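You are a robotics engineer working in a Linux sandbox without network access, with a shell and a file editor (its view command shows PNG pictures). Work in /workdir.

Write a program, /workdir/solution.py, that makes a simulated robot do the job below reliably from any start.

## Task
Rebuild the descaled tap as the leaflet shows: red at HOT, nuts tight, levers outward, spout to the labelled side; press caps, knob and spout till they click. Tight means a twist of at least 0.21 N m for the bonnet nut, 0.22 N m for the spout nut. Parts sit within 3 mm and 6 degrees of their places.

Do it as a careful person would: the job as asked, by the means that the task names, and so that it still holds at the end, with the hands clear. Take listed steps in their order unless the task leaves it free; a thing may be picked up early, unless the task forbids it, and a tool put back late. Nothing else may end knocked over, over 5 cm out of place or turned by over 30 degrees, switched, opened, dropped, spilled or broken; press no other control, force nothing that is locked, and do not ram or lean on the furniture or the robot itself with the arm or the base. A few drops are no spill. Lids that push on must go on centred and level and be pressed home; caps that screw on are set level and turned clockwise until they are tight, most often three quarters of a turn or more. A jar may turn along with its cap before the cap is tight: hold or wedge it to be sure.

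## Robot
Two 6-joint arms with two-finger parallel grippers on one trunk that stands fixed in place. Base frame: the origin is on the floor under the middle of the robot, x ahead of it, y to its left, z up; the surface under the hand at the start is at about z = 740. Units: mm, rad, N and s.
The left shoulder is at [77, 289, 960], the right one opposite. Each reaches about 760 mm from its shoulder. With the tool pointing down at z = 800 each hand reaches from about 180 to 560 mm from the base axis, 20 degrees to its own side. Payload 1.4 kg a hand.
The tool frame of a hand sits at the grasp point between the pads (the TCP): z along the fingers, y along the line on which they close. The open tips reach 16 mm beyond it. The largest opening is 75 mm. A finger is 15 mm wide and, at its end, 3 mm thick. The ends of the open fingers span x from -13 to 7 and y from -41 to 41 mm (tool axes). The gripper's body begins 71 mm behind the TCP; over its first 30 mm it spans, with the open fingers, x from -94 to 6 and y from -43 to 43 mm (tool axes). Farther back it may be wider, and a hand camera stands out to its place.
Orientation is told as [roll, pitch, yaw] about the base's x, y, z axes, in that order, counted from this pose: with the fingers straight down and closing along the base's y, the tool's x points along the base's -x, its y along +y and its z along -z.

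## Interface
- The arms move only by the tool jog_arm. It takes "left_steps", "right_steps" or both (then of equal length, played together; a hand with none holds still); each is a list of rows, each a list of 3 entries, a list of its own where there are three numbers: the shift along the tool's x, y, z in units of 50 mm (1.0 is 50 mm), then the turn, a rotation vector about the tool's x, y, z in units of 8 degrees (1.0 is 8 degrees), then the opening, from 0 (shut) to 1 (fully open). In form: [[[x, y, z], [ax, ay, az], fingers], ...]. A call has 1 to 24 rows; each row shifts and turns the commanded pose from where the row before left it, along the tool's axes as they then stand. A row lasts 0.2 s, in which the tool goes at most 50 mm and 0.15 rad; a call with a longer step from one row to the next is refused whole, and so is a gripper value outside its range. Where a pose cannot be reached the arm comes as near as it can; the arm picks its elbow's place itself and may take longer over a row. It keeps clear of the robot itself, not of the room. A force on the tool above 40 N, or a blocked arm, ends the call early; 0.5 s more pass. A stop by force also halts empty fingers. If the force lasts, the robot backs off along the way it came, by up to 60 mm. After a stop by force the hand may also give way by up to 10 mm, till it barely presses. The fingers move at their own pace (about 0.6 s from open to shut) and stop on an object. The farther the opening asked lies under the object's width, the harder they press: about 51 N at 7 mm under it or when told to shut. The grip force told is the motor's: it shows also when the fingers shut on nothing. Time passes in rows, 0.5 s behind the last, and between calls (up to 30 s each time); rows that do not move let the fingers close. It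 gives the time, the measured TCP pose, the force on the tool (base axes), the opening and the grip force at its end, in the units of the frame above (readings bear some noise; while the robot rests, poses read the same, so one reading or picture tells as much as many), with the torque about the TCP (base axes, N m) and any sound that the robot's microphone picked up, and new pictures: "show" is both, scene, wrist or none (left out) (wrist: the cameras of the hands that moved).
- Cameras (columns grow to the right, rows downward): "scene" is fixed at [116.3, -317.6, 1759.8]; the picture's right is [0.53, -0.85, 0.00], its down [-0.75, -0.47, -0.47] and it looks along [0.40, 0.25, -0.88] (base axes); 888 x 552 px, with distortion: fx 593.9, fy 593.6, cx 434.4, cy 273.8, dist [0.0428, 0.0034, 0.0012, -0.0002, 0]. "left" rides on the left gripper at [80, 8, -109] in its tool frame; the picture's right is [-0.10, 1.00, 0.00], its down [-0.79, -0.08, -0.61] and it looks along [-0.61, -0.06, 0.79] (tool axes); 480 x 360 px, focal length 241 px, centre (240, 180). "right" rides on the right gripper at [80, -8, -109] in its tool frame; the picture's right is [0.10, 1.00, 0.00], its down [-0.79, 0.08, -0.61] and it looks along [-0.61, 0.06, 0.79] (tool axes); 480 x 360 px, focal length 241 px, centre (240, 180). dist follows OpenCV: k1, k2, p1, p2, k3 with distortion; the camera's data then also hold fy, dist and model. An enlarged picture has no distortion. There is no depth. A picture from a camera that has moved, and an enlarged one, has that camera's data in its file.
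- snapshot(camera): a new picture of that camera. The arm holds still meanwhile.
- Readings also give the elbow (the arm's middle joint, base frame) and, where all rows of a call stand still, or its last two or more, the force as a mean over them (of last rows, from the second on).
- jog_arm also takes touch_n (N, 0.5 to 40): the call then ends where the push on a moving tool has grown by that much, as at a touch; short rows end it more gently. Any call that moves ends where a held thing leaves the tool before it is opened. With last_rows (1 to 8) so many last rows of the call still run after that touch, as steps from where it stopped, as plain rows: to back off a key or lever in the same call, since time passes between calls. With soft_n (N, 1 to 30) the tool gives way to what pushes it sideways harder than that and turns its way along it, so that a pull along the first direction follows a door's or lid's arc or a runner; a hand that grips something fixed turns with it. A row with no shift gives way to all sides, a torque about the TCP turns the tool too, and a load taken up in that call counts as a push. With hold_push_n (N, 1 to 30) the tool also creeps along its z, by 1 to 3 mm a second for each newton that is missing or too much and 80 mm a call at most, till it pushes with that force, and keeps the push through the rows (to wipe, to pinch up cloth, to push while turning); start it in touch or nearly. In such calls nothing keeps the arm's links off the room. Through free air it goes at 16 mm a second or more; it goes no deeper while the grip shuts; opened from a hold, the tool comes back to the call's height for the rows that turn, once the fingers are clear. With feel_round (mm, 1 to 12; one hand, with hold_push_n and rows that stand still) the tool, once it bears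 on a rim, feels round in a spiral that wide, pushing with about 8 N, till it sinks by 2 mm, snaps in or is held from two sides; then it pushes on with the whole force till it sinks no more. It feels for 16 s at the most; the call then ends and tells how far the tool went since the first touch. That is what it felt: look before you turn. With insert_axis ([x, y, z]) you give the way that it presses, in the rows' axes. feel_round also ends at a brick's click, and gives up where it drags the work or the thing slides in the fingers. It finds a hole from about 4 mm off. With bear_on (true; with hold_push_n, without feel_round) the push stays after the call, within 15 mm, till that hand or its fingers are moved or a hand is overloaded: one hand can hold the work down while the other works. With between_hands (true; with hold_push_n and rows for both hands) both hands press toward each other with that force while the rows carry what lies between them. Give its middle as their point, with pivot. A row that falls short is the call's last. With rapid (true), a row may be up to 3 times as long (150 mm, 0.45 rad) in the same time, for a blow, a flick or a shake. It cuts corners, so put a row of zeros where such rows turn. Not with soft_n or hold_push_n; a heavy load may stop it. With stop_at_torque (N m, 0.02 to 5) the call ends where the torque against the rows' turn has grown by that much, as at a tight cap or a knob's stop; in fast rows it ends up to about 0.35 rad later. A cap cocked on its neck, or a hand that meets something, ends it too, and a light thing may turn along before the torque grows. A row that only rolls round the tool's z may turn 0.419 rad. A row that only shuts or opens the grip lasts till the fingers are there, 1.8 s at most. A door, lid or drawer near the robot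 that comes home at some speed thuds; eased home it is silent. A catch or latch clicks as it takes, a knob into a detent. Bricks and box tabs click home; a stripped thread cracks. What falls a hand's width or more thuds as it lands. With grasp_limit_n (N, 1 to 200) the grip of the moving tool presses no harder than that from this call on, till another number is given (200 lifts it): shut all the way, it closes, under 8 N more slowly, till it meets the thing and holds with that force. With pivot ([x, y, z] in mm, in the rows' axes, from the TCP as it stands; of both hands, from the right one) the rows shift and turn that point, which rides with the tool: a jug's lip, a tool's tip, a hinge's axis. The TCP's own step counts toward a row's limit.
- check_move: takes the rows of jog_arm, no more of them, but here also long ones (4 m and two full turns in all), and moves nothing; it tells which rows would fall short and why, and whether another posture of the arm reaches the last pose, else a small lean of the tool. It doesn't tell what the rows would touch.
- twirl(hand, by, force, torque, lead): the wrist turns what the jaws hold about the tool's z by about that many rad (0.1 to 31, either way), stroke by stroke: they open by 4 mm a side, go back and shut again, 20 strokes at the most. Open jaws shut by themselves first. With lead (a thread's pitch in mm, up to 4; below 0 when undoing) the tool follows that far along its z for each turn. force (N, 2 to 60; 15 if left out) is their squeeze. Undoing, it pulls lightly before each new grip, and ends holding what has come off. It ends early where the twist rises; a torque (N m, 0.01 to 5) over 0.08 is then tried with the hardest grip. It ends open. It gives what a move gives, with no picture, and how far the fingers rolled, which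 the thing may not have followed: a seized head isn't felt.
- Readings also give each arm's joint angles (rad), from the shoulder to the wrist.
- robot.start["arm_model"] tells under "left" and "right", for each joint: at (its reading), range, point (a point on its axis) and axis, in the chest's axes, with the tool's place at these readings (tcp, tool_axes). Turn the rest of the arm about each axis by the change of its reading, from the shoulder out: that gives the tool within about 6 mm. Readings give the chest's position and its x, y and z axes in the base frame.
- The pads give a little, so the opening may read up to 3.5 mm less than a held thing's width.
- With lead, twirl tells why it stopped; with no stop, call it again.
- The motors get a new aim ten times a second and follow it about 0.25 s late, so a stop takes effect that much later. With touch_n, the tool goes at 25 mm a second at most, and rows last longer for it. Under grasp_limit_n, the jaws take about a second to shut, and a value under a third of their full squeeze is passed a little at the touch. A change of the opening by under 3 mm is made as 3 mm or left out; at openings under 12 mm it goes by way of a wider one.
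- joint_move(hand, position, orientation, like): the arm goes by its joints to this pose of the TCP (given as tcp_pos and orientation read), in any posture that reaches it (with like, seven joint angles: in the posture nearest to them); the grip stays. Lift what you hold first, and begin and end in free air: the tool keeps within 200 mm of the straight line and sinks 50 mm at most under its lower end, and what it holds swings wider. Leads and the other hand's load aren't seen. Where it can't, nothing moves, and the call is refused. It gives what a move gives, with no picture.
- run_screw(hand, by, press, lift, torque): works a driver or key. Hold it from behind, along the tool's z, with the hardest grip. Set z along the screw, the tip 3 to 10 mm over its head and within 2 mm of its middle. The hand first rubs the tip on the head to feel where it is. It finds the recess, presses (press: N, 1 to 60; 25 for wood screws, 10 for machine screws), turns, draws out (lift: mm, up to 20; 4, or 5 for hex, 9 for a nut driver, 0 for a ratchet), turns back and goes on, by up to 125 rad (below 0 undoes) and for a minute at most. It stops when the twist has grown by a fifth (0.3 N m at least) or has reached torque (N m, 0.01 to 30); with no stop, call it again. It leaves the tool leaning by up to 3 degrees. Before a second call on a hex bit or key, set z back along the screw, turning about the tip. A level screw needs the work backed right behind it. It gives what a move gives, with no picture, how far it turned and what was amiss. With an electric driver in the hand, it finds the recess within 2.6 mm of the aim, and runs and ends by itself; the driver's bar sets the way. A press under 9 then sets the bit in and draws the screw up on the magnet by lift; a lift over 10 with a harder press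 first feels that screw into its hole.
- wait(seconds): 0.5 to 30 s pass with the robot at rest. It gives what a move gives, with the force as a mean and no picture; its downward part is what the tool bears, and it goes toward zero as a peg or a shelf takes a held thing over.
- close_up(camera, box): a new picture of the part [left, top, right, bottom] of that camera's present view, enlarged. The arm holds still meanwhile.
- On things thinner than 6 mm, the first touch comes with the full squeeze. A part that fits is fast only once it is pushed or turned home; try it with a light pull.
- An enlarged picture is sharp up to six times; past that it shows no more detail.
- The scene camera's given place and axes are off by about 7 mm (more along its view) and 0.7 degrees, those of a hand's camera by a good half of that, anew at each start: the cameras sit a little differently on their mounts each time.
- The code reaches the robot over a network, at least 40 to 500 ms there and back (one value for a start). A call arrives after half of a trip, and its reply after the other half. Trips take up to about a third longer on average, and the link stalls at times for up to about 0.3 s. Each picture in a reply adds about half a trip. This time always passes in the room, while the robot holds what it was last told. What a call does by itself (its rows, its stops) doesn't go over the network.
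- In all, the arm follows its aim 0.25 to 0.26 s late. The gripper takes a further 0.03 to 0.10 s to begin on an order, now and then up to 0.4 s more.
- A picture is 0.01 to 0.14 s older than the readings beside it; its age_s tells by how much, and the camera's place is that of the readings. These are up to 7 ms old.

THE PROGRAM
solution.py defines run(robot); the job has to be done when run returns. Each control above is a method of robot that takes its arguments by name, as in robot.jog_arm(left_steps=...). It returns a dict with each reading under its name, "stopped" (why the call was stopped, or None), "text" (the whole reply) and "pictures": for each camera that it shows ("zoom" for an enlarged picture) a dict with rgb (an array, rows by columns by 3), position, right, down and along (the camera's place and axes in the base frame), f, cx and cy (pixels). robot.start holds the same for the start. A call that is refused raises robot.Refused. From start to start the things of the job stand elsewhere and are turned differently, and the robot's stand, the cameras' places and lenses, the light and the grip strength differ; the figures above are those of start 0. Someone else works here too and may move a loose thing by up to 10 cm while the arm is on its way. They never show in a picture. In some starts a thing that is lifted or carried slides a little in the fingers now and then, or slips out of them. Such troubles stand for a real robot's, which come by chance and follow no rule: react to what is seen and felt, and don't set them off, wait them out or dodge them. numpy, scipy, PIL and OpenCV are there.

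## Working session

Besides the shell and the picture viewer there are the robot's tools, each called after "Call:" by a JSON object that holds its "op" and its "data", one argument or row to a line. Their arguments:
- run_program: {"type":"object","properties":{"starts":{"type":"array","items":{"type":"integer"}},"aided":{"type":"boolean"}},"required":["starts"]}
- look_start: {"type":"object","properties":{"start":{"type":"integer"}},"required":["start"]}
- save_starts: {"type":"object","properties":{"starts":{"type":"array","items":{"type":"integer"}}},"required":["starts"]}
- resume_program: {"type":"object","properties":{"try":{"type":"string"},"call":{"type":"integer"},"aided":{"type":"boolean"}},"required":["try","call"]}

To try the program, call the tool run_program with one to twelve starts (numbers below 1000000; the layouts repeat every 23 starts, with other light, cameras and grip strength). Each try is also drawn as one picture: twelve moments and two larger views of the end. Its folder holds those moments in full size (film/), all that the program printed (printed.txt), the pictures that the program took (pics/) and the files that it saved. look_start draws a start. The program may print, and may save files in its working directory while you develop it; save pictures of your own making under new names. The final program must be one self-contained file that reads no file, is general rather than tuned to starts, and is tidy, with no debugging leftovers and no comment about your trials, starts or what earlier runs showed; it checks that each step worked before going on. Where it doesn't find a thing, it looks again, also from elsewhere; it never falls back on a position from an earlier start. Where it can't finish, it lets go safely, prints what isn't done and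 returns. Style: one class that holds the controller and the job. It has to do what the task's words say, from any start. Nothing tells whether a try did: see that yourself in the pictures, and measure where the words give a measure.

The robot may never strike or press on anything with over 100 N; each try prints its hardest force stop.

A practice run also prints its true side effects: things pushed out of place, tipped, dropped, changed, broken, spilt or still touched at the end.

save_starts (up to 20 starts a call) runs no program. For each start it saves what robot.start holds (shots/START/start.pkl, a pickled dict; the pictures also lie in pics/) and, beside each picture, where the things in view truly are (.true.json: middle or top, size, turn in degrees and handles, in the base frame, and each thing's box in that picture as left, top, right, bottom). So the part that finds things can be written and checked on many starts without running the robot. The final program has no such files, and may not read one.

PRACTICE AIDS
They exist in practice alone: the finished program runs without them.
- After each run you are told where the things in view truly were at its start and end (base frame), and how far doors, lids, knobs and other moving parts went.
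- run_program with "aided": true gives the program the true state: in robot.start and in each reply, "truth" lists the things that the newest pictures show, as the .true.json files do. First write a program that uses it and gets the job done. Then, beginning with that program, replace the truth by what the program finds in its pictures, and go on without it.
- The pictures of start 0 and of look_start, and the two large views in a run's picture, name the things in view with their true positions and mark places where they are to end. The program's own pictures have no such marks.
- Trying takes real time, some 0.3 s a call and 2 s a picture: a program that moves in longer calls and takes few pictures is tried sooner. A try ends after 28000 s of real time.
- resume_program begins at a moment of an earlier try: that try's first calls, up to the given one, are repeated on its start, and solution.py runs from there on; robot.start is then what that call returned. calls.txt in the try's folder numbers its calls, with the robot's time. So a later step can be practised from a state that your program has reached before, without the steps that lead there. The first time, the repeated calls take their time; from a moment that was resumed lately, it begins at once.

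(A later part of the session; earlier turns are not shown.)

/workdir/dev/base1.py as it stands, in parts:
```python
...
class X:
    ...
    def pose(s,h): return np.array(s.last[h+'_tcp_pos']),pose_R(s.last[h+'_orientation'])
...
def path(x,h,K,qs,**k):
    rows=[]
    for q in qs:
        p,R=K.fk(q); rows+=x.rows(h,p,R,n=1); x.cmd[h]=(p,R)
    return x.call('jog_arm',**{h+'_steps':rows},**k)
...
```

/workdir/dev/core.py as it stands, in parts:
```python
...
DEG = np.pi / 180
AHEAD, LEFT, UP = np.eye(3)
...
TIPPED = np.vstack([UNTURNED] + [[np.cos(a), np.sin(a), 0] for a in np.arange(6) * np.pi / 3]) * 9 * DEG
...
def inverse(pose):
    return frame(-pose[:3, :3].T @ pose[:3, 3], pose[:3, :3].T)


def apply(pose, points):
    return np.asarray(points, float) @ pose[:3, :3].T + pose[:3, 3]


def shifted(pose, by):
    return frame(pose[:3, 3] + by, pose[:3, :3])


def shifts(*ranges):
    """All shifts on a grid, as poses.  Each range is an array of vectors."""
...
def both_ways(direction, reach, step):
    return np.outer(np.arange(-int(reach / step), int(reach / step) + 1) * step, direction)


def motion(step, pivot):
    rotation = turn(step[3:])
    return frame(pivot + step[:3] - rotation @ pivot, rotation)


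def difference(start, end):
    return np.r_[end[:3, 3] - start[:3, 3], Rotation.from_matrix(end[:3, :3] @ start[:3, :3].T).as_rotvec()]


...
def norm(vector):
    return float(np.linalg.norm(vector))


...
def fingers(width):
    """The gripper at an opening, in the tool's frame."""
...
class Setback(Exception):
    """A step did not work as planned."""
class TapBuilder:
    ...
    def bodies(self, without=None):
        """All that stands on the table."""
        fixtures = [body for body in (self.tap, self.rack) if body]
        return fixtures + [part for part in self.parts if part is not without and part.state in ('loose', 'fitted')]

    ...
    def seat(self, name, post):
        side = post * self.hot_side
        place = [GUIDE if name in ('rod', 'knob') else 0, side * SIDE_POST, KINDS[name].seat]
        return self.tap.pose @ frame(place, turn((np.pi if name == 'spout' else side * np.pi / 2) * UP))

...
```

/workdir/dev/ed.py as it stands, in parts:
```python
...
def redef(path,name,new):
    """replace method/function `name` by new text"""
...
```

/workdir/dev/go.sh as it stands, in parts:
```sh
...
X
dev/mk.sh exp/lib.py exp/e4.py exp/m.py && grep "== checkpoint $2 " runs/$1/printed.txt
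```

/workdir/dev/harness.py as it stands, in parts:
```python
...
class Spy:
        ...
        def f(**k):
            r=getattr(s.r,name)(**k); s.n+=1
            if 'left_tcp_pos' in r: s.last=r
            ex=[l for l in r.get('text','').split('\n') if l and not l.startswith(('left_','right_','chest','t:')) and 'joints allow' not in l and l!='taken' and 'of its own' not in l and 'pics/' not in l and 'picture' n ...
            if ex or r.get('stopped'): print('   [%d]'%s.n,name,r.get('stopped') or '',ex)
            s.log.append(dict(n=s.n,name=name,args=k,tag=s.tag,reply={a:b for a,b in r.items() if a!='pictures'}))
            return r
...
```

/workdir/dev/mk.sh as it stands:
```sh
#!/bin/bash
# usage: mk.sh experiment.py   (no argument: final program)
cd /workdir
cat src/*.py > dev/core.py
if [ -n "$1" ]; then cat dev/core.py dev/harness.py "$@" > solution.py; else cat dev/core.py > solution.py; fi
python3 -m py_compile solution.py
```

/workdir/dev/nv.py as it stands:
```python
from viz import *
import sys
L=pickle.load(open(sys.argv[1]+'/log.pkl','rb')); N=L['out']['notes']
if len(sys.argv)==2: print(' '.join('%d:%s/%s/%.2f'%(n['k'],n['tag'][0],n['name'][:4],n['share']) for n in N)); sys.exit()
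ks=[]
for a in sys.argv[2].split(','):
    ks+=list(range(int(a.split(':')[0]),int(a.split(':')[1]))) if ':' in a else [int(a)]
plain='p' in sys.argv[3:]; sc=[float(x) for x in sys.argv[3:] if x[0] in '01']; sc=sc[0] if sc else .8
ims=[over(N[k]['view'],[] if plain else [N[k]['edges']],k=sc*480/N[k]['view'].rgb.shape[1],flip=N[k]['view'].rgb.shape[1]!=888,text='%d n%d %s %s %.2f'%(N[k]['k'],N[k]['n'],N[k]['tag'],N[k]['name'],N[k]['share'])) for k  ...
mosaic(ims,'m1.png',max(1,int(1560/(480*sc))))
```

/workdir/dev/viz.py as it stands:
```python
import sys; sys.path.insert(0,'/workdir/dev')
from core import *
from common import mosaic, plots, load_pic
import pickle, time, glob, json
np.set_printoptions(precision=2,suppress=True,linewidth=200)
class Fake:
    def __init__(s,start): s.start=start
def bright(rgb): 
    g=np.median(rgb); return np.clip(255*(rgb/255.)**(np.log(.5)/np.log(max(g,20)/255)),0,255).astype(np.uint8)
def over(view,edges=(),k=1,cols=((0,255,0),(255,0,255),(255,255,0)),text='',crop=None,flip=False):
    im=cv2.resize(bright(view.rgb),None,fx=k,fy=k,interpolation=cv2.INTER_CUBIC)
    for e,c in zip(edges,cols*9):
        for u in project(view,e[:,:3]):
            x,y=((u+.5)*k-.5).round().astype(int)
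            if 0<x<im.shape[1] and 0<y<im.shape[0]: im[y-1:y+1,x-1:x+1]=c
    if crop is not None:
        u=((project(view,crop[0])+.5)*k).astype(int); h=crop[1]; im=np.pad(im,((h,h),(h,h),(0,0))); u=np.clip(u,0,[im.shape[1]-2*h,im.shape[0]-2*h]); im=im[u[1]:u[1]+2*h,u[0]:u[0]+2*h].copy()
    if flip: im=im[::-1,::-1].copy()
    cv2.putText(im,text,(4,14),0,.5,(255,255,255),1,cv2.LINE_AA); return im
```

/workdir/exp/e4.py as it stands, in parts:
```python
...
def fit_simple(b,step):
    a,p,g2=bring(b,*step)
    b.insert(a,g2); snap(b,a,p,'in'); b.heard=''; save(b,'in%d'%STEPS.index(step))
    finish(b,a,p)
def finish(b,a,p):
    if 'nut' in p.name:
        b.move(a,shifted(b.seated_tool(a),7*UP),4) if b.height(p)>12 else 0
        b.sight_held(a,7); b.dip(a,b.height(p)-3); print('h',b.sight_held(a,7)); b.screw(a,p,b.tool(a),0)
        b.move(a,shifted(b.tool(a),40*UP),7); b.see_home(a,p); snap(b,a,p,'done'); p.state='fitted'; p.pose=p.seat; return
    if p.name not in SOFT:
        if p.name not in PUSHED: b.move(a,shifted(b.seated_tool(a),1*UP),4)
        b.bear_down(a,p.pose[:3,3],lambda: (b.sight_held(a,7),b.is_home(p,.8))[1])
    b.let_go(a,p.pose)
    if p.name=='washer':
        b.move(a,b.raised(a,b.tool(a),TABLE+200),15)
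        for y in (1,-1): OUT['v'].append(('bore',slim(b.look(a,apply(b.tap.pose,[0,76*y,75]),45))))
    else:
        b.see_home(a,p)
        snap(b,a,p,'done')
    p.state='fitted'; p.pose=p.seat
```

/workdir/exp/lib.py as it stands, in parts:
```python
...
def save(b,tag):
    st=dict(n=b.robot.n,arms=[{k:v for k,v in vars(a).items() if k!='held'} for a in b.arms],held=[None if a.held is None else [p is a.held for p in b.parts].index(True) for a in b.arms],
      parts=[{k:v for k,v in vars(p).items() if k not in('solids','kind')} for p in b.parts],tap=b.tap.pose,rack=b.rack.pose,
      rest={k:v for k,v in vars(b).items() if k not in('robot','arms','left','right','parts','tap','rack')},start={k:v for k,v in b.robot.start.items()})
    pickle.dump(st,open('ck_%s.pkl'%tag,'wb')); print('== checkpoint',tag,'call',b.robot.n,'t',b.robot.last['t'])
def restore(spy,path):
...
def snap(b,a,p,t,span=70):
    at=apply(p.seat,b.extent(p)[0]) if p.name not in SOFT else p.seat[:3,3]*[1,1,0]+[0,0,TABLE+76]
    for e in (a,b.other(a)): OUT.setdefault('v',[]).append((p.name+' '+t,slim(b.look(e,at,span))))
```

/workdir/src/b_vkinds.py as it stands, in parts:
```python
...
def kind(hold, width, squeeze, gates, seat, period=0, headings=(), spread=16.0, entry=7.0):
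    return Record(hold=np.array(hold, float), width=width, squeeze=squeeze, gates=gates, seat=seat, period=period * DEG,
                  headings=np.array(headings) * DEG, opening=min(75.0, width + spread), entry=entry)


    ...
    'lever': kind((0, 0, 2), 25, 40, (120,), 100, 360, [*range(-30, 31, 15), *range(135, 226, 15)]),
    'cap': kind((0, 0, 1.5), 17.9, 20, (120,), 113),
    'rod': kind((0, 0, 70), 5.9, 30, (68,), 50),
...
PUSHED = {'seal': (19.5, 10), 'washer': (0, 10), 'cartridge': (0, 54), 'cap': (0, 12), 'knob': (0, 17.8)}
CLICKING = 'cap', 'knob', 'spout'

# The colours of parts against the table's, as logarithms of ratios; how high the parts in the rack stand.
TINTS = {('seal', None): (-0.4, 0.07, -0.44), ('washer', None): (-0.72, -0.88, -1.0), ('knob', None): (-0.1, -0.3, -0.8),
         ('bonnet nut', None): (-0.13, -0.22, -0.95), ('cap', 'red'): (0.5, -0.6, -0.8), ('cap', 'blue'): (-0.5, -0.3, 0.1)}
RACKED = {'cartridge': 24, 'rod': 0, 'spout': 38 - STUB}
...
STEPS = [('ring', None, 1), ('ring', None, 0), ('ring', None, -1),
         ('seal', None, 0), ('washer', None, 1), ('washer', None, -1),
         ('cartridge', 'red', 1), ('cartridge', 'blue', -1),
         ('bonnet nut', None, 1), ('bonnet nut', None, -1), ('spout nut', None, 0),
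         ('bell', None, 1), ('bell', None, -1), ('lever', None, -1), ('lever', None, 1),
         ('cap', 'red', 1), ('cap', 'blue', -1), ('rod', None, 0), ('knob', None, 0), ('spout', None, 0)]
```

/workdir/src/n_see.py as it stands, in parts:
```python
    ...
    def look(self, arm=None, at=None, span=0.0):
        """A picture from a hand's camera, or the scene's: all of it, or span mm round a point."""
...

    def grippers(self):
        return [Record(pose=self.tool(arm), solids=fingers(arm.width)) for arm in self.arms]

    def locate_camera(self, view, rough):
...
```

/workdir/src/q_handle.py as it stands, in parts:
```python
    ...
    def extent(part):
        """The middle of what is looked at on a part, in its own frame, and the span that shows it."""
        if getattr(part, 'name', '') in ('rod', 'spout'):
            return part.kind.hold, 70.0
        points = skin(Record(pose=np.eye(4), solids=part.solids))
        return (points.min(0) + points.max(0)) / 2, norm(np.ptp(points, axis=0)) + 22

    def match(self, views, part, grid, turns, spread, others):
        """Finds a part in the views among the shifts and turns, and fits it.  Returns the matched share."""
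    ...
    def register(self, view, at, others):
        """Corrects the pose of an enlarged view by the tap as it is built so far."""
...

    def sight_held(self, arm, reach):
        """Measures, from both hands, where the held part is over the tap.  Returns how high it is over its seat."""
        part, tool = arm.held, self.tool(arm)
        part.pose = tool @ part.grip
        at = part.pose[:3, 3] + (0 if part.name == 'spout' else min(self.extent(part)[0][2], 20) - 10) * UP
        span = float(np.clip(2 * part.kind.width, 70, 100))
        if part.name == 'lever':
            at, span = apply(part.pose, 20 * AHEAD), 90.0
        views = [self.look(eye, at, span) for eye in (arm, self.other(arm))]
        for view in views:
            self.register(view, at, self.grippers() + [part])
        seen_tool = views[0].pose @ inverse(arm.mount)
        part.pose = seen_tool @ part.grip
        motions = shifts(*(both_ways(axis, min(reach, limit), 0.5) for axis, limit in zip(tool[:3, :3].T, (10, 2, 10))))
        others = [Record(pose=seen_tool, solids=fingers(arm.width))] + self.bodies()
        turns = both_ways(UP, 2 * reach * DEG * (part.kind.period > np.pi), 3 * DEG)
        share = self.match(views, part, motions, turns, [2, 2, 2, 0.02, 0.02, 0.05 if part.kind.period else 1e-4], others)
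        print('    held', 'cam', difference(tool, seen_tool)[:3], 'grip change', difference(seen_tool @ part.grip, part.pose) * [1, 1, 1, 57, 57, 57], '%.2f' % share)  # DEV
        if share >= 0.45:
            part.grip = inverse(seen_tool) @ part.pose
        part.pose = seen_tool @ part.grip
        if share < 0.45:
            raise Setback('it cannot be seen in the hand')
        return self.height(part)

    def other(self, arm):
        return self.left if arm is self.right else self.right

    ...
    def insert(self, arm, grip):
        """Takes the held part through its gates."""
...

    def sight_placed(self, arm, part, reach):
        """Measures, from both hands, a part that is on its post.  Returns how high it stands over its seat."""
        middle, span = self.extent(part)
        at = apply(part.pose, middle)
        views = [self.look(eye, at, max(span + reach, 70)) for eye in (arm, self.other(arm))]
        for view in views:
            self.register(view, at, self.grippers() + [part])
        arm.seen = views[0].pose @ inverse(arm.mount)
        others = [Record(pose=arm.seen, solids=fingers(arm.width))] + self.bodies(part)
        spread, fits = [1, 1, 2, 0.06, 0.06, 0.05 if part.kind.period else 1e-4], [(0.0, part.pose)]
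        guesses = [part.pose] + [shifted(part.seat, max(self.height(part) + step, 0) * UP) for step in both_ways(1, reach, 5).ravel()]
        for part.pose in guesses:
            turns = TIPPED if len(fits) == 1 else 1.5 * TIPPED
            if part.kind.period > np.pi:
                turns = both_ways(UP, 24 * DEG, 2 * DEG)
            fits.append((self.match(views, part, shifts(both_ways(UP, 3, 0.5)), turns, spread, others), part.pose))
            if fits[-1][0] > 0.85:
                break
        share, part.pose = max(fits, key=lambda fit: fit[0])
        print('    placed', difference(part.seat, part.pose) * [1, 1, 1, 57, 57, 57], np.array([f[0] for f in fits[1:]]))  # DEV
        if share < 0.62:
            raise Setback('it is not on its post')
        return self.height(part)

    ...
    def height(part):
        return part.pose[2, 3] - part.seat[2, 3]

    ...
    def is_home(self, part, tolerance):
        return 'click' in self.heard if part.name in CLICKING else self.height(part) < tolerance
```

```bash
cd /workdir && head -62 runs/036_start4/printed.txt | cut -c1-130; grep -h "heard" runs/*/printed.txt | sed 's/.*heard/heard/' | sort | uniq -c
```

```text
    bear 2 [-3.   0.2  4.7]
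    held cam [0.65 0.2  0.2 ] grip change [-0.09 -0.14  0.02 -0.18  0.23 -0.1 ] 0.79
    placed [ 0.81  1.92 -0.63  3.13 -0.39 -1.38] [0.77 0.77 0.77 0.77 0.76 0.64 0.5  0.36]
== checkpoint 13 call 1336 t 2496.0
## lever 1 right relay tilt 38
    take 40 [ 661.57 -436.49  741.55] [12.81  3.31 44.99 -0.53 -0.64  0.99]
    take 14 [ 660.58 -435.21  741.01] [ 2.42  0.27 14.37 -0.04  0.06  0.39]
    take 3 [ 659.86 -435.3   740.15] [0.48 0.74 4.41 0.07 0.2  0.41]
    settled [ 0.2   0.21 -0.44 -0.37  0.47  0.37]
    width 23.7 36.4
## lever 1 right  tilt 26
    take 40 [379.01 -48.2  741.64] [-0.11 -1.78 38.89  0.11 -0.01  3.52]
    take 14 [377.87 -47.68 741.02] [ 0.82 -0.37 14.03  0.33 -0.2  -0.26]
    take 3 [377.4  -47.76 741.02] [-0.65 -2.78  0.54 -0.56  0.41  1.12]
    settled [ 0.16  0.03 -0.46  0.35  0.22  0.94]
    width 23.7 36.5
    held cam [-2.54 -0.34 -3.46] grip change [ 0.    0.6   0.58 -0.56  0.08  0.99] 0.84
    line_up 120 h 6.0 [ 6.74  3.43 -0.    2.16 -0.6  -0.6 ]
    held cam [-1.08  0.36 -2.32] grip change [-0.15 -1.57  1.08  0.35 -0.71 -0.23] 0.78
    line_up 120 h 11.9 [-2.73 -1.07 -7.89 -0.33  2.12  0.  ]
    held cam [-1.2  -2.08 -1.6 ] grip change [ 0.26  2.34 -1.61 -0.45 -0.04 -0.34] 0.78
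    line_up 120 h 2.8 [ 2.15  0.93 -0.    1.18  0.81 -0.87]
    held cam [-1.27 -2.1  -2.03] grip change [-0.03 -0.38  0.2  -0.11  0.22  0.07] 0.78
    line_up 120 h 2.9 [ 0.52  0.32 -0.    1.01  1.4  -2.08]
    held cam [-1.37 -1.03 -2.43] grip change [-0.19 -0.66  0.38 -0.06  0.42 -0.02] 0.75
    line_up 120 h 2.6 [-0.03 -0.29 -0.    1.01  0.23 -0.17]
      dip lead 27 left 10.3 [-1.2 -1.3  0.6]
      dip lead 37 left -9.5 [-4.  -1.9 -0.3]
    held cam [-1.41 -0.22 -1.02] grip change [ 0.09  0.21 -0.05  0.48 -0.21  0.15] 0.82
    gate 120 sunk 14.5 at -10.6 [-0.28  0.17  0.   -1.46  0.74  0.  ]
== checkpoint in14 call 1413 t 2658.4
    bear 2 [-3.6 -0.6  3.5]
    held cam [-1.57  0.46 -1.2 ] grip change [-0.09 -0.69  0.56  0.34 -0.15  0.26] 0.82
    placed [ 0.26  0.5   0.51 -0.59  0.39  9.19] [0.69 0.65 0.65 0.65 0.65 0.66 0.46 0.37]
== checkpoint 14 call 1424 t 2670.9
## cap 1 right  tilt 26
    take 40 [ 551.98 -409.67  740.09] [ 1.79 -2.1  42.31 -0.38 -0.31  0.49]
    take 14 [ 550.37 -409.18  740.31] [ 2.63 -1.55 13.9   0.04 -0.01 -0.38]
    take 3 [ 550.55 -409.13  739.91] [ 0.97 -1.85  4.29 -0.33 -0.35  0.45]
    settled [ 0.6  -0.52  0.26  0.86  0.4   0.4 ]
    width 17.0 15.7
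    held cam [-1.27 -2.66 -1.34] grip change [ 0.37  0.37  1.24 -0.28  0.15 -0.  ] 0.99
    line_up 120 h 13.7 [ 0.36  5.23 -9.69  0.26 -0.38  0.04]
    held cam [ 0.27 -1.27 -1.59] grip change [-1.31 -0.96  0.83 -0.67  0.52  0.  ] 0.78
    line_up 120 h 4.1 [-0.6  -0.79 -0.   -0.63 -1.04  0.04]
    held cam [-1.24 -3.1  -1.15] grip change [ 2.01  1.42 -1.32  0.72 -0.75  0.  ] 0.96
    line_up 120 h 4.8 [-2.35 -0.43 -0.   -0.97  0.13  0.  ]
    held cam [ 0.07 -2.03 -2.7 ] grip change [-1.54 -0.99  1.11  0.03  0.55  0.  ] 0.97
    line_up 120 h 4.4 [ 0.1   0.11 -0.   -0.68 -0.89  0.04]
      dip lead 27 left 2.9 [-2.7 -3.3 -0.4]
      dip lead 31 left 0.9 [-3.5 -2.1  0.7]
    held cam [-0.15 -2.45  0.05] grip change [ 0.7   0.45 -0.62 -0.41 -0.24 -0.  ] 0.97
    gate 120 sunk 11.3 at -4.7 [-0.38  0.15  0.   -0.74  1.38 -0.  ]
== checkpoint in15 call 1471 t 2749.4
    bear 2 [-3.5 -1.7  2.2]
    held cam [ 0.45 -2.19 -0.03] grip change [-0.14 -0.18  0.14 -0.25 -0.09 -0.  ] 0.99
    bear 5 [-3.6 -2.9  5.5]
    held cam [ 0.91 -1.93  0.91] grip change [-0.21 -0.15  0.18  0.1   0.04  0.  ] 0.99
    bear 8 [-1.8 -1.4  9.5]
    held cam [ 1.11 -2.36  2.22] grip change [-0.04 -0.02  0.04  0.07 -0.03  0.  ] 0.96
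   [1481] jog_arm  ['heard: snap']
    bear 11 [ 0.5 -0.5 11.3]
      1 heard: snap']
```

```bash
cd /workdir && python3 dev/nv.py runs/036_start4
```

```text
0:r/bell/0.82 1:r/bell/0.92 2:m/leve/0.79 3:m/leve/0.79 4:r/bell/0.79 5:r/bell/0.91 6:m/leve/0.77 7:m/leve/0.77 8:m/leve/0.77 9:m/leve/0.77 10:m/leve/0.77 11:m/leve/0.77 12:m/leve/0.77 13:m/leve/0.77 14:m/leve/0.76 15:m/leve/0.76 16:m/leve/0.64 17:m/leve/0.64 18:m/leve/0.50 19:m/leve/0.50 20:m/leve/0.36 21:m/leve/0.36 22:m/leve/0.83 23:m/leve/0.76 24:m/leve/0.70 25:m/leve/0.87 26:m/leve/0.92 27:m/leve/0.93 28:r/leve/0.78 29:r/leve/0.92 30:m/leve/0.84 31:m/leve/0.84 32:r/leve/0.86 33:r/leve/0.94 34:m/leve/0.78 35:m/leve/0.78 36:r/leve/0.86 37:r/leve/0.91 38:m/leve/0.78 39:m/leve/0.78 40:r/leve/0.83 41:r/leve/0.93 42:m/leve/0.78 43:m/leve/0.78 44:r/leve/0.83 45:r/leve/0.93 46:m/leve/0.75 47:m/leve/0.75 48:r/leve/0.81 49:r/leve/0.92 50:m/leve/0.82 51:m/leve/0.82 52:r/leve/0.82 53:r/leve/0.92 54:m/leve/0.82 55:m/leve/0.82 56:r/leve/0.85 57:r/leve/0.92 58:m/leve/0.69 59:m/leve/0.69 60:m/leve/0.65 61:m/leve/0.65 62:m/leve/0.65 63:m/leve/0.65 64:m/leve/0.65 65:m/leve/0.65 66:m/leve/0.65 67:m/leve/0.65 68:m/leve/0.66 69:m/leve/0.66 70:m/leve/0.46 71:m/leve/0.46 72:m/leve/0.37 73:m/leve/0.37 74:m/cap/1.00 75:m/cap/1.00 76:m/cap/0.98 77:r/leve/0.67 78:r/leve/0.87 79:m/cap/0.99 80:m/cap/0.99 81:r/leve/0.59 82:r/leve/0.85 83:m/cap/0.78 84:m/cap/0.78 85:r/leve/0.65 86:r/leve/0.87 87:m/cap/0.96 88:m/cap/0.96 89:r/leve/0.58 90:r/leve/0.86 91:m/cap/0.97 92:m/cap/0.97 93:r/leve/0.66 94:r/leve/0.85 95:m/cap/0.97 96:m/cap/0.97 97:r/leve/0.61 98:r/leve/0.86 99:m/cap/0.99 100:m/cap/0.99 101:r/leve/0.70 102:r/leve/0.85 103:m/cap/0.99 104:m/cap/0.99 105:r/leve/0.70 106:r/leve/0.86 107:m/cap/0.96 108:m/cap/0.96 109:r/leve/0.74 110:r/leve/0.89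 111:m/cap/0.96 112:m/cap/0.96 113:r/leve/0.80 114:r/leve/0.92 115:m/cap/0.96 116:m/cap/0.96 117:r/leve/0.72 118:r/leve/0.93 119:m/cap/0.97 120:m/cap/0.97 121:r/leve/0.43 122:r/leve/0.94 123:m/cap/0.94 124:m/cap/0.94 125:r/leve/0.39 126:r/leve/0.95 127:m/cap/0.69 128:m/cap/0.69 129:r/leve/0.39 130:r/leve/0.94 131:m/cap/0.00 132:m/cap/0.00
```

```bash
cd /workdir && python3 dev/nv.py runs/036_start4 34,35,58,59,81,82,83,84,87,88,111,112 0.8
```

```text
(no output)
```

View /workdir/m1.png

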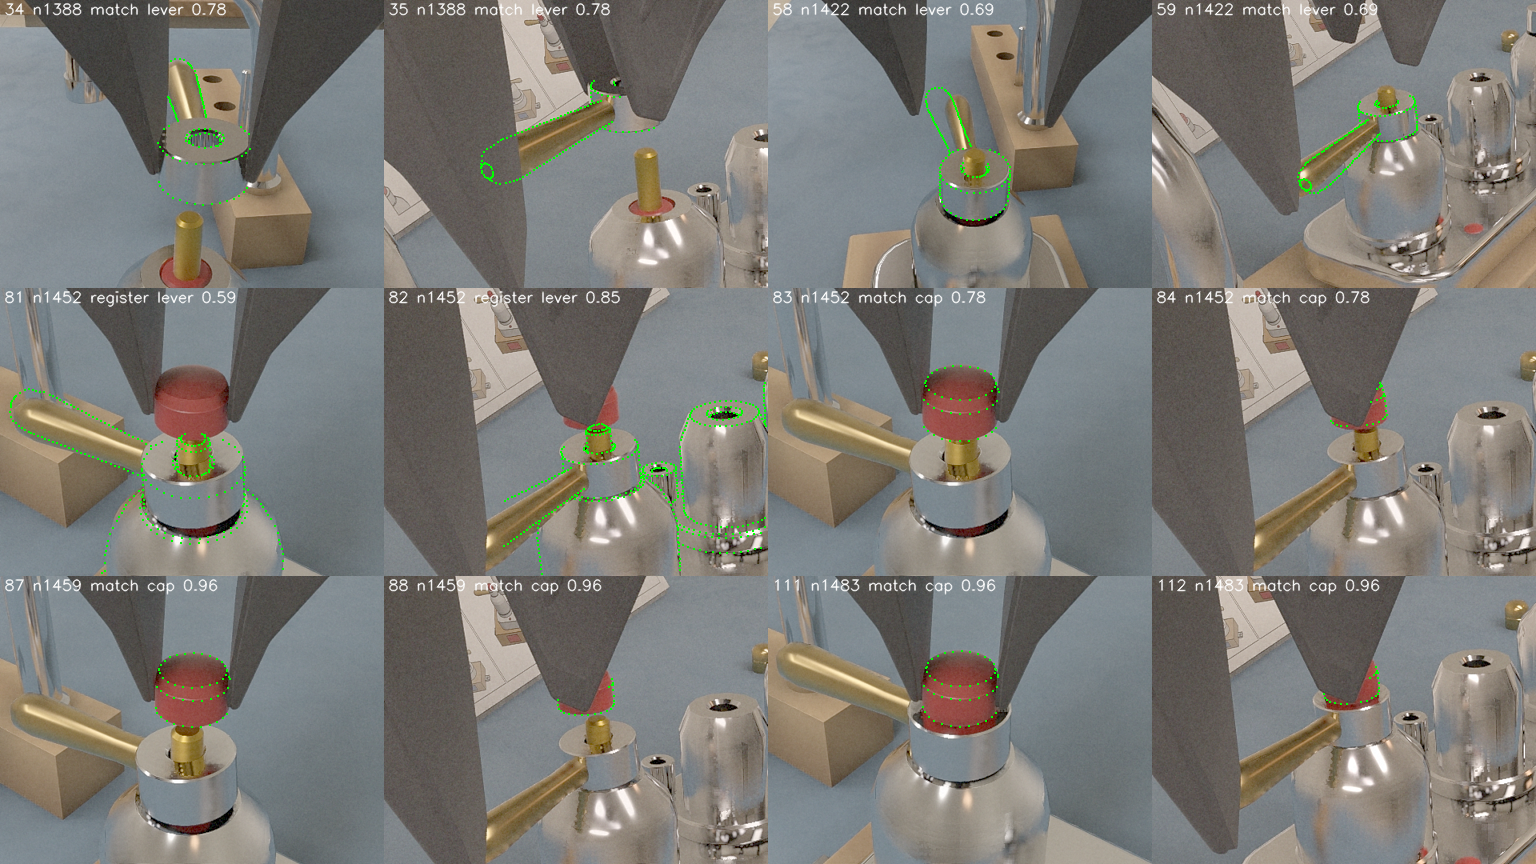

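```bash
cd /workdir && cat > /tmp/e.py <<'X'
import sys; sys.path.insert(0,'/workdir/dev'); from ed import *
sub('src/q_handle.py',"return 'click' in self.heard if","return ('snap' in self.heard or 'click' in self.heard) if")
sub('src/b_vkinds.py',"'cap': kind((0, 0, 1.5), 17.9, 20,","'cap': kind((0, 0, 2.5), 17.9, 30,")
sub('src/b_vkinds.py',"CLICKING = 'cap', 'knob', 'spout'\n","CLICKING = 'cap', 'knob', 'spout'\n\n# A lever hangs a little till its cap is on.\nDROOP = motion(np.array([0, 0, 0, 0, 4 * DEG, 0]), 12.5 * AHEAD)\n")
sub('src/n_see.py',"""    def grippers(self):
        return [Record(pose=self.tool(arm), solids=fingers(arm.width)) for arm in self.arms]
""","""    def grippers(self, tools=None):
        return [Record(pose=tools[arm.name] if tools else self.tool(arm), solids=fingers(arm.width)) for arm in self.arms]
""")
sub('src/q_handle.py',"""    def sight_held(self""","""    def look_from_both(self, arm, part, at, span):
        \"\"\"Views of a part at the tap from both hands, and what may hide it in them.  Notes where the tools truly are.\"\"\"
        views = []
        for eye in arm, self.other(arm):
            views.append(self.look(eye, at, span))
            self.register(views[-1], at, self.grippers() + [part])
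            eye.seen = views[-1].pose @ inverse(eye.mount)
        return views, [Record(pose=eye.seen, solids=fingers(eye.width)) for eye in self.arms] + self.bodies(part)

    def sight_held(self""")
sub('src/n_see.py',"""    def grippers(self, tools=None):
        return [Record(pose=tools[arm.name] if tools else self.tool(arm), solids=fingers(arm.width)) for arm in self.arms]
""","""    def grippers(self):
        return [Record(pose=self.tool(arm), solids=fingers(arm.width)) for arm in self.arms]
""")
redef('src/q_handle.py','sight_held','''
    def sight_held(self, arm, reach):
        """Measures, from both hands, where the held part is over the tap.  Returns how high it is over its seat."""
        part, tool = arm.held, self.tool(arm)
        part.pose = tool @ part.grip
        at = part.pose[:3, 3] + (0 if part.name == 'spout' else min(self.extent(part)[0][2], 20) - 10) * UP
        span = float(np.clip(2 * part.kind.width, 70, 100))
        if part.name == 'lever':
            at, span = apply(part.pose, 20 * AHEAD), 90.0
        views, others = self.look_from_both(arm, part, at, span)
        part.pose = arm.seen @ part.grip
        motions = shifts(*(both_ways(axis, min(reach, limit), 0.5) for axis, limit in zip(tool[:3, :3].T, (10, 2, 10))))
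        turns = both_ways(UP, 2 * reach * DEG * (part.kind.period > np.pi), 3 * DEG)
        share = self.match(views, part, motions, turns, [2, 2, 2, 0.02, 0.02, 0.05 if part.kind.period else 1e-4], others)
        print('    held', 'cam', difference(tool, arm.seen)[:3], 'grip change', difference(arm.seen @ part.grip, part.pose) * [1, 1, 1, 57, 57, 57], '%.2f' % share)  # DEV
        if share >= 0.45:
            part.grip = inverse(arm.seen) @ part.pose
        part.pose = arm.seen @ part.grip
        if share < 0.45:
            raise Setback('it cannot be seen in the hand')
        return self.height(part)
''')
redef('src/q_handle.py','sight_placed','''
    def sight_placed(self, arm, part, reach):
        """Measures, from both hands, a part that is on its post.  Returns how high it stands over its seat."""
        middle, span = self.extent(part)
        views, others = self.look_from_both(arm, part, apply(part.pose, middle), max(span + reach, 70))
        spread, fits = [1, 1, 2, 0.06, 0.06, 0.05 if part.kind.period else 1e-4], [(0.0, part.pose)]
        steps = sorted(both_ways(1, reach, 5).ravel(), key=abs)
        guesses = [part.pose] + [shifted(part.seat, height * UP) for height in np.unique(np.maximum(self.height(part) + steps, 0))]
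        if part.name == 'lever':
            guesses = [part.seat @ DROOP, part.seat, part.pose]
        for part.pose in guesses:
            turns = TIPPED if len(fits) == 1 else 1.5 * TIPPED
            if part.kind.period > np.pi:
                turns = both_ways(UP, 24 * DEG, 2 * DEG)
            fits.append((self.match(views, part, shifts(both_ways(UP, 3, 0.5)), turns, spread, others), part.pose))
            if fits[-1][0] > 0.85:
                break
        share, part.pose = max(fits, key=lambda fit: fit[0])
        print('    placed', difference(part.seat, part.pose) * [1, 1, 1, 57, 57, 57], np.array([f[0] for f in fits[1:]]))  # DEV
        if share < 0.62:
            raise Setback('it is not on its post')
        return self.height(part)
''')
sub('src/q_handle.py',"""        steps = sorted(both_ways(1, reach, 5).ravel(), key=abs)
        guesses = [part.pose] + [shifted(part.seat, height * UP) for height in np.unique(np.maximum(self.height(part) + steps, 0))]
""","""        heights = np.unique(np.maximum(self.height(part) + both_ways(1, reach, 5), 0))
        guesses = [part.pose] + [shifted(part.seat, height * UP) for height in heights]
""")
sub('exp/e4.py',"""(b.sight_held(a,7),b.is_home(p,.8))[1])""","""(b.sight_held(a,7),b.is_home(p,.8))[1],23)""")
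sub('exp/e4.py',"""        snap(b,a,p,'done')
    p.state='fitted'; p.pose=p.seat""","""        snap(b,a,p,'done')
    p.state='fitted'
    if p.name!='lever': p.pose=p.seat
    if p.name=='cap':
        for l in b.parts:
            if l.name=='lever' and norm(l.seat[:2,3]-p.seat[:2,3])<5: l.pose=l.seat""")
X
python3 /tmp/e.py && cat > exp/m.py <<'X'
def main(spy):
    b=restore(spy,'/workdir/runs/036_start4/ck_14.pkl')
    for l in b.parts:
        if l.name=='lever': l.pose=l.seat@DROOP
    for i in range(15,20):
        fit_simple(b,STEPS[i]); save(b,str(i))
X
dev/mk.sh exp/lib.py exp/e4.py exp/m.py
```

```text
(no output)
```

Call:
{"op": "resume_program", "data": {
  "try": "036_start4",
  "call": 1424
}}

```text
start 4: the program ran to its end; ended at 3195 s after 354 calls; force stops 0; side effects: none; picture: runs/037_start4/film.png
truly, at the start (base frame, mm): trim ring middle [406.0, -224.0, 744.0], turned -99.0 degrees; trim ring middle [378.0, -322.0, 744.0], turned -89.0 degrees; trim ring middle [421.0, -468.0, 744.0], turned -68.0 degrees; seat washer middle [407.0, 106.0, 745.0], turned -110.0 degrees; red cartridge middle [585.0, 220.0, 791.0], turned -90.0 degrees; valve bell middle [456.0, -318.0, 761.0], turned -94.0 degrees; tap lever middle [654.0, -234.0, 746.0], turned -107.0 degrees; seat washer middle [395.0, 159.0, 745.0], turned -57.0 degrees; blue cartridge middle [585.0, 275.0, 791.0], turned -90.0 degrees; valve bell middle [466.0, -394.0, 761.0], turned -99.0 degrees; tap lever middle [647.0, -447.0, 746.0], turned -127.0 degrees; spout seal middle [421.0, 46.0, 745.0], turned -59.0 degrees; lift rod middle [585.0, 165.0, 785.0], turned -90.0 degrees; bonnet nut middle [490.0, 169.0, 747.0], turned -106.0 degrees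; red index cap middle [553.0, -404.0, 746.0], turned -92.0 degrees; bonnet nut middle [437.0, 271.0, 747.0], turned -120.0 degrees
truly, at the end (base frame, mm): trim ring middle [519.0, -101.0, 794.0], turned -101.0 degrees; trim ring middle [519.0, -24.0, 794.0], turned -54.0 degrees; trim ring middle [520.0, -176.0, 794.0], turned -29.0 degrees; red cartridge middle [520.0, -24.0, 833.0], turned -118.0 degrees; valve bell middle [519.0, -24.0, 819.0], turned -58.0 degrees; tap lever middle [521.0, -202.0, 846.0], turned -88.0 degrees; valve bell middle [519.0, -176.0, 819.0], turned -70.0 degrees; tap lever middle [520.0, 2.0, 846.0], turned 90.0 degrees; lift rod middle [555.0, -100.0, 835.0], turned -100.0 degrees; red index cap middle [520.0, -24.0, 860.0], turned -49.0 degrees; blue index cap middle [520.0, -176.0, 860.0], turned -48.0 degrees; spout nut middle [520.0, -100.0, 818.0], turned -36.0 degrees; swan neck spout middle [535.0, 110.0, 832.0], turned -90.0 degrees; rod knob middle [558.0, -99.0, 882.0], turned -81.0 degrees; leaflet middle [882.0, -280.0, 873.0], turned -79.0 degrees
34 -0.5   0.1   0.  ] 0.74
   [1711] jog_arm  ['heard: snap']
    bear 19 [-1.4 -1.  20. ]
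    held cam [-0.63 -1.12  1.12] grip change [ 0.48  0.13  0.14 -0.5   0.07 -0.  ] 0.79
    placed [ 1.79  0.48  7.45 -3.47  6.81  0.03] [0.45 0.64 0.66 0.64 0.62]
    placed [2.03 0.17 7.   2.9  9.92 0.79] [0.71 0.69]
    aim [1.56 0.69 0.  ] -7.1235272144426744
    placed [ 2.28 -0.25  5.63  3.23  8.36  0.85] [0.65 0.59]
    aim [0.83 0.64 0.  ] -7.689641513398527
    placed [ 0.4  -0.43  8.11  4.36  8.61 -0.08] [0.64 0.65]
    aim [-1.51 -0.83  0.  ] -6.598593488808149
    placed [ 1.57  0.46  5.76  3.4  11.29 -0.24] [0.7  0.69]
    aim [1.44 0.98 0.  ] -9.161316417406084
    placed [ 1.83  0.56  5.66  3.74 10.08 -0.17] [0.64 0.63]
    aim [0.27 0.21 0.  ] -10.63732373340244
      dip lead 27 left -2.4 [-2.9 -1.7 -0.8]
    bear 2 [-2.5 -0.3  1.9]
      tip at 5.4
    placed [ 0.86 -0.37  3.83 -8.52  6.19 -0.45] [0.65 0.69 0.64 0.69 0.65 0.48 0.39]
    placed [ 1.66  0.06  7.02 -4.31  9.75  0.21] [0.63 0.59]
    aim [1.23 1.34 0.  ] -0.8640579615091042
    placed [ 3.11 -0.1   4.97  1.22 11.49  1.  ] [0.67 0.62]
    aim [ 2.12 -1.37  0.  ] -1.4361957041567734
    placed [3.88 0.22 4.87 2.88 9.5  1.18] [0.75 0.67]
    aim [ 0.73 -0.4   0.  ] -1.7933613206128314
    bear 2 [-5.  -2.8  1.9]
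      tip at -0.3
    placed [ 0.42 -0.8   6.72 -8.3   7.66 -0.42] [0.48 0.47 0.7  0.66 0.64]
    placed [-0.09 -0.22 10.37  2.09  8.25 -0.28] [0.65 0.71]
    aim [-0.44 -1.39  0.  ] -4.868485132653433
    placed [-0.27 -0.8   9.81 -0.48  7.77 -0.44] [0.6  0.58]
Traceback (most recent call last):
  File "solution.py", line 1605, in run
    try: main(spy)
         ~~~~^^^^^
  File "solution.py", line 1676, in main
    fit_simple(b,STEPS[i]); save(b,str(i))
    ~~~~~~~~~~^^^^^^^^^^^^
  File "solution.py", line 1650, in fit_simple
    finish(b,a,p)
    ~~~~~~^^^^^^^
  File "solution.py", line 1664, in finish
    b.see_home(a,p)
    ~~~~~~~~~~^^^^^
  File "solution.py", line 1504, in see_home
    self.push_home(arm, part, 5 + 3 * attempt if lean_of(part.pose) > 8 * DEG else PUSHES[-1])
    ~~~~~~~~~~~~~~^^^^^^^^^^^^^^^^^^^^^^^^^^^^^^^^^^^^^^^^^^^^^^^^^^^^^^^^^^^^^^^^^^^^^^^^^^^^
  File "solution.py", line 1477, in push_home
    ahead = self.sight_placed(arm, part, 0) / 4
            ~~~~~~~~~~~~~~~~~^^^^^^^^^^^^^^
  File "solution.py", line 1454, in sight_placed
    raise Setback('it is not on its post')
<run_path>.Setback: it is not on its post
calls 1778 sim t 3194.1 real 487 cpu 56
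```

```bash
cd /workdir && grep -v "held cam" runs/037_start4/printed.txt | head -120 | cut -c1-110; python3 dev/nv.py runs/037_start4 | tr ' ' '\n' | grep -E "rod|knob" | awk 'NR%2==1' | tr '\n' ' '
```

```text
## cap 1 right  tilt 26
    take 40 [ 551.49 -409.41  740.29] [ 1.85 -2.51 41.87 -0.25 -0.22  0.28]
    take 14 [ 550.38 -409.09  739.79] [ 2.44 -2.33 14.49  0.01 -0.1  -0.19]
    take 3 [ 550.76 -408.55  739.67] [ 0.95 -1.9   4.75 -0.05 -0.36 -0.09]
    settled [-0.58 -0.14  0.57  1.2   0.34  0.29]
    width 16.6 31.4
    line_up 120 h 18.3 [ -1.07   4.76 -14.3   -0.53   0.26   0.42]
    line_up 120 h 3.2 [ 1.17 -2.06 -0.   -0.72 -0.58  0.2 ]
    line_up 120 h 3.4 [ 0.   -0.32 -0.   -0.08 -0.11  0.32]
      dip lead 27 left 5.1 [-4.1 -2.6  0.2]
      dip lead 32 left 3.8 [-4.4 -1.9  0.1]
      dip lead 36 left 3.2 [-2.2 -1.2  0.9]
      dip lead 40 left 0.0 [-5.2 -2.5  1.9]
    gate 120 sunk 10.0 at -4.7 [ 0.49  0.5   0.   -0.85  0.7  -0.  ]
== checkpoint in15 call 1462 t 2732.7
    bear 2 [-5.6 -3.9  3.5]
    bear 5 [-1.6 -1.   6.4]
    bear 8 [-2.2 -2.4  8.2]
    bear 11 [-2.9 -2.1 12.1]
   [1475] jog_arm  ['heard: snap']
    bear 15 [-4.7 -2.6 15.3]
    placed [  0.02   0.4    0.78  -0.63  -0.22 -47.52] [0.96]
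== checkpoint 15 call 1484 t 2754.8
## cap -1 right  tilt 14
    take 40 [ 530.11 -333.81  739.42] [-0.41  0.21 40.25 -0.32  0.14  0.61]
    take 14 [ 530.15 -334.35  739.57] [-0.32  0.39 14.05 -0.09 -0.06  0.04]
    take 3 [ 529.64 -334.29  739.58] [-0.71  0.32  2.17 -0.14 -0.04  0.16]
    settled [ 0.2  -0.16 -0.48 -0.74 -0.1   0.14]
    width 16.6 26.4
    line_up 120 h 14.9 [  0.36   5.69 -10.88   0.49   0.12  -0.14]
    line_up 120 h 1.2 [ 0.25 -1.63 -0.   -0.54 -0.97 -0.18]
    line_up 120 h 2.5 [ 0.28  0.04 -0.   -0.11 -0.94 -0.2 ]
      dip lead 27 left 13.0 [-1.4 -0.5  1.6]
      dip lead 39 left 4.4 [-1.8 -0.5  4.5]
      dip lead 43 left 4.0 [-5.7 -0.5  4.1]
      dip lead 47 left 2.7 [-4.  -0.4  5.2]
    gate 120 sunk 9.4 at -4.9 [0.32 0.02 0.   1.9  1.14 0.  ]
== checkpoint in16 call 1520 t 2811.4
    bear 2 [-1.8  0.2  4.1]
    bear 5 [-1.9  0.3  6.5]
    bear 8 [ 1.8  1.1 12.2]
    bear 11 [-2.4  0.1 12.3]
    bear 15 [ 0.9  0.7 16.3]
    bear 19 [-0.3 -0.1 19.9]
    bear 23 [-2.   0.8 24.4]
    placed [ 0.03 -0.34  1.97  0.95  0.57 -0.  ] [0.67 0.94]
    placed [-0.16 -0.01  2.08  0.77  0.45 -0.  ] [0.92]
    aim [6.05 1.25 0.  ] -4.286865958718579
    placed [ 0.09  0.1   2.15  0.42  0.41 -0.  ] [0.95]
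    aim [ 1.22 -0.29  0.  ] -1.9925691240275398
    placed [ 0.06  0.1   2.08  0.54  0.51 -0.  ] [0.96]
    aim [-0.16  1.19  0.  ] -3.0987207119278537
    placed [-0.03  0.19  2.1   0.71  0.3  -0.  ] [0.96]
    aim [0.84 0.61 0.  ] -4.184219157390629
      dip lead 27 left 5.6 [-2.6 -0.5  1.1]
      dip lead 33 left 0.7 [-4.6 -0.7 -0.4]
    bear 2 [-3.6 -0.7  2. ]
      tip at 1.5
    bear 5 [4.  0.5 8.7]
      tip at 1.2
    bear 8 [ 2.2 -0.1  9.8]
      tip at 1.1
    bear 11 [-2.1 -1.3 12. ]
      tip at 1.1
    bear 15 [ 1.8 -0.2 17.4]
      tip at 0.9
   [1580] jog_arm  ['heard: snap']
    bear 19 [-2.2  0.1 20.2]
      tip at -0.1
    placed [-0.12 -0.19  0.63  0.47  0.41  0.  ] [0.98]
== checkpoint 16 call 1587 t 2892.3
## rod 0 left  tilt 44
    take 40 [578.09 166.66 739.25] [-2.17 -2.47 41.11 -0.03 -0.26 -0.61]
    take 14 [578.29 168.16 738.93] [-0.72 -1.68 14.22 -0.1  -0.    0.17]
    take 3 [577.93 167.91 738.53] [ 0.9   0.15  3.21 -0.17  0.06 -0.02]
    settled [-0.35  0.16  0.1  -0.21  0.58  0.22]
    width 5.2 28.6
    line_up 68 h 12.5 [ 7.74  5.36 -8.45  0.24 -1.    0.26]
    line_up 68 h 10.8 [-1.72 -1.33 -6.82 -0.26  0.96 -0.  ]
    line_up 68 h 4.1 [ 1.34  1.24 -0.    0.67 -0.17  0.17]
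    line_up 68 h 2.9 [-0.2  -0.87 -0.   -0.46  0.42  0.18]
    line_up 68 h 4.1 [ 0.09  0.28 -0.    0.23  0.18  0.19]
      dip lead 27 left 4.9 [-4.9  3.4 -0.1]
      dip lead 32 left 4.7 [-5.6  5.6  1.3]
      dip lead 37 left -1.8 [-6.5  5.2  2. ]
    gate 68 sunk 7.5 at -2.2 [ 0.61 -0.48  0.    0.23  0.22 -0.  ]
== checkpoint in17 call 1636 t 2975.4
    bear 2 [-3.9  3.7  0.9]
    placed [ 0.13  0.1  -0.32  0.61  0.01  0.  ] [0.82 0.93]
== checkpoint 17 call 1647 t 2987.4
## knob 0 right  tilt 38
    take 40 [ 657.26 -382.65  744.89] [16.88 -1.35 36.93 -0.17  0.26  0.95]
    take 14 [ 658.24 -382.65  746.31] [-0.7  -0.53 10.69 -0.1   0.46  0.03]
it is not where it was
    found knob  [ 669.6 -384.9  741.6] 0 1.44
## knob 0 right  tilt 32
    take 40 [ 664.09 -385.78  745.54] [12.77 -1.3  45.21 -0.38 -1.77 -0.02]
    take 14 [ 658.57 -385.26  744.88] [ 3.61 -0.28 11.92 -0.    0.55 -0.04]
    take 3 [ 660.07 -385.06  745.8 ] [-0.89  0.27  1.37 -0.02  0.37  0.02]
    settled [-0.01 -0.04 -0.61 -0.38  0.26 -0.1 ]
    width 14.8 26.3
    line_up 140 h 5.5 [-0.09  1.95 -0.    0.01 -1.43  0.01]
    line_up 140 h 5.5 [ 0.23  0.11 -0.   -0.5  -1.95  0.  ]
      dip lead 27 left 9.5 [-0.8 -1.4  1.2]
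      dip lead 36 left 2.6 [-3.7 -1.9  0.6]
      dip lead 40 left 1.7 [-3.9 -1.1  1.6]
    gate 140 sunk 12.2 at -5.8 [-0.6  -0.05  0.    1.08  2.69  0.  ]
== checkpoint in18 call 1695 t 3090.3
    bear 2 [-0.4 -0.6  3.3]
    bear 5 [-3.3 -0.8  5.4]
    bear 8 [-4.3 -2.   8. ]
    bear 11 [-3.6 -1.2 12.4]
    bear 15 [-2.6 -0.7 15.9]
   [1711] jog_arm  ['heard: snap']
    bear 19 [-1.4 -1.  20. ]
    placed [ 1.79  0.48  7.45 -3.47  6.81  0.03] [0.45 0.64 0.66 0.64 0.62]
    placed [2.03 0.17 7.   2.9  9.92 0.79] [0.71 0.69]
    aim [1.56 0.69 0.  ] -7.1235272144426744
    placed [ 2.28 -0.25  5.63  3.23  8.36  0.85] [0.65 0.59]
    aim [0.83 0.64 0.  ] -7.689641513398527
122:m/rod/0.94 124:m/rod/0.86 128:m/rod/0.84 132:m/rod/0.93 136:m/rod/0.86 140:m/rod/0.88 144:m/rod/0.93 148:m/rod/0.90 152:m/rod/0.89 156:m/rod/0.82 158:m/rod/0.93 160:m/knob/0.77 162:m/knob/0.81 164:m/knob/0.83 166:r/rod/0.85 168:m/knob/0.70 170:r/rod/0.90 172:m/knob/0.69 174:m/knob/0.76 176:r/rod/0.88 178:m/knob/0.79 180:r/rod/0.88 182:m/knob/0.73 184:m/knob/0.75 186:r/rod/0.89 188:m/knob/0.62 190:r/rod/0.84 192:m/knob/0.74 194:r/rod/0.85 196:m/knob/0.79 198:m/knob/0.45 200:m/knob/0.64 202:m/knob/0.66 204:m/knob/0.64 206:m/knob/0.62 208:r/rod/0.82 210:m/knob/0.71 212:m/knob/0.69 214:m/knob/0.65 216:m/knob/0.59 218:r/rod/0.80 220:m/knob/0.64 222:m/knob/0.65 224:m/knob/0.70 226:m/knob/0.69 228:r/rod/0.78 230:m/knob/0.64 232:m/knob/0.63 234:r/rod/0.90 236:m/knob/0.65 238:m/knob/0.69 240:m/knob/0.64 242:m/knob/0.69 244:m/knob/0.65 246:m/knob/0.48 248:m/knob/0.39 250:r/rod/0.85 252:m/knob/0.63 254:m/knob/0.59 256:m/knob/0.67 258:m/knob/0.62 260:r/rod/0.81 262:m/knob/0.75 264:m/knob/0.67 266:r/rod/0.82 268:m/knob/0.48 270:m/knob/0.47 272:m/knob/0.70 274:m/knob/0.66 276:m/knob/0.64 278:r/rod/0.85 280:m/knob/0.65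 282:m/knob/0.71 284:m/knob/0.60 286:m/knob/0.58 
```

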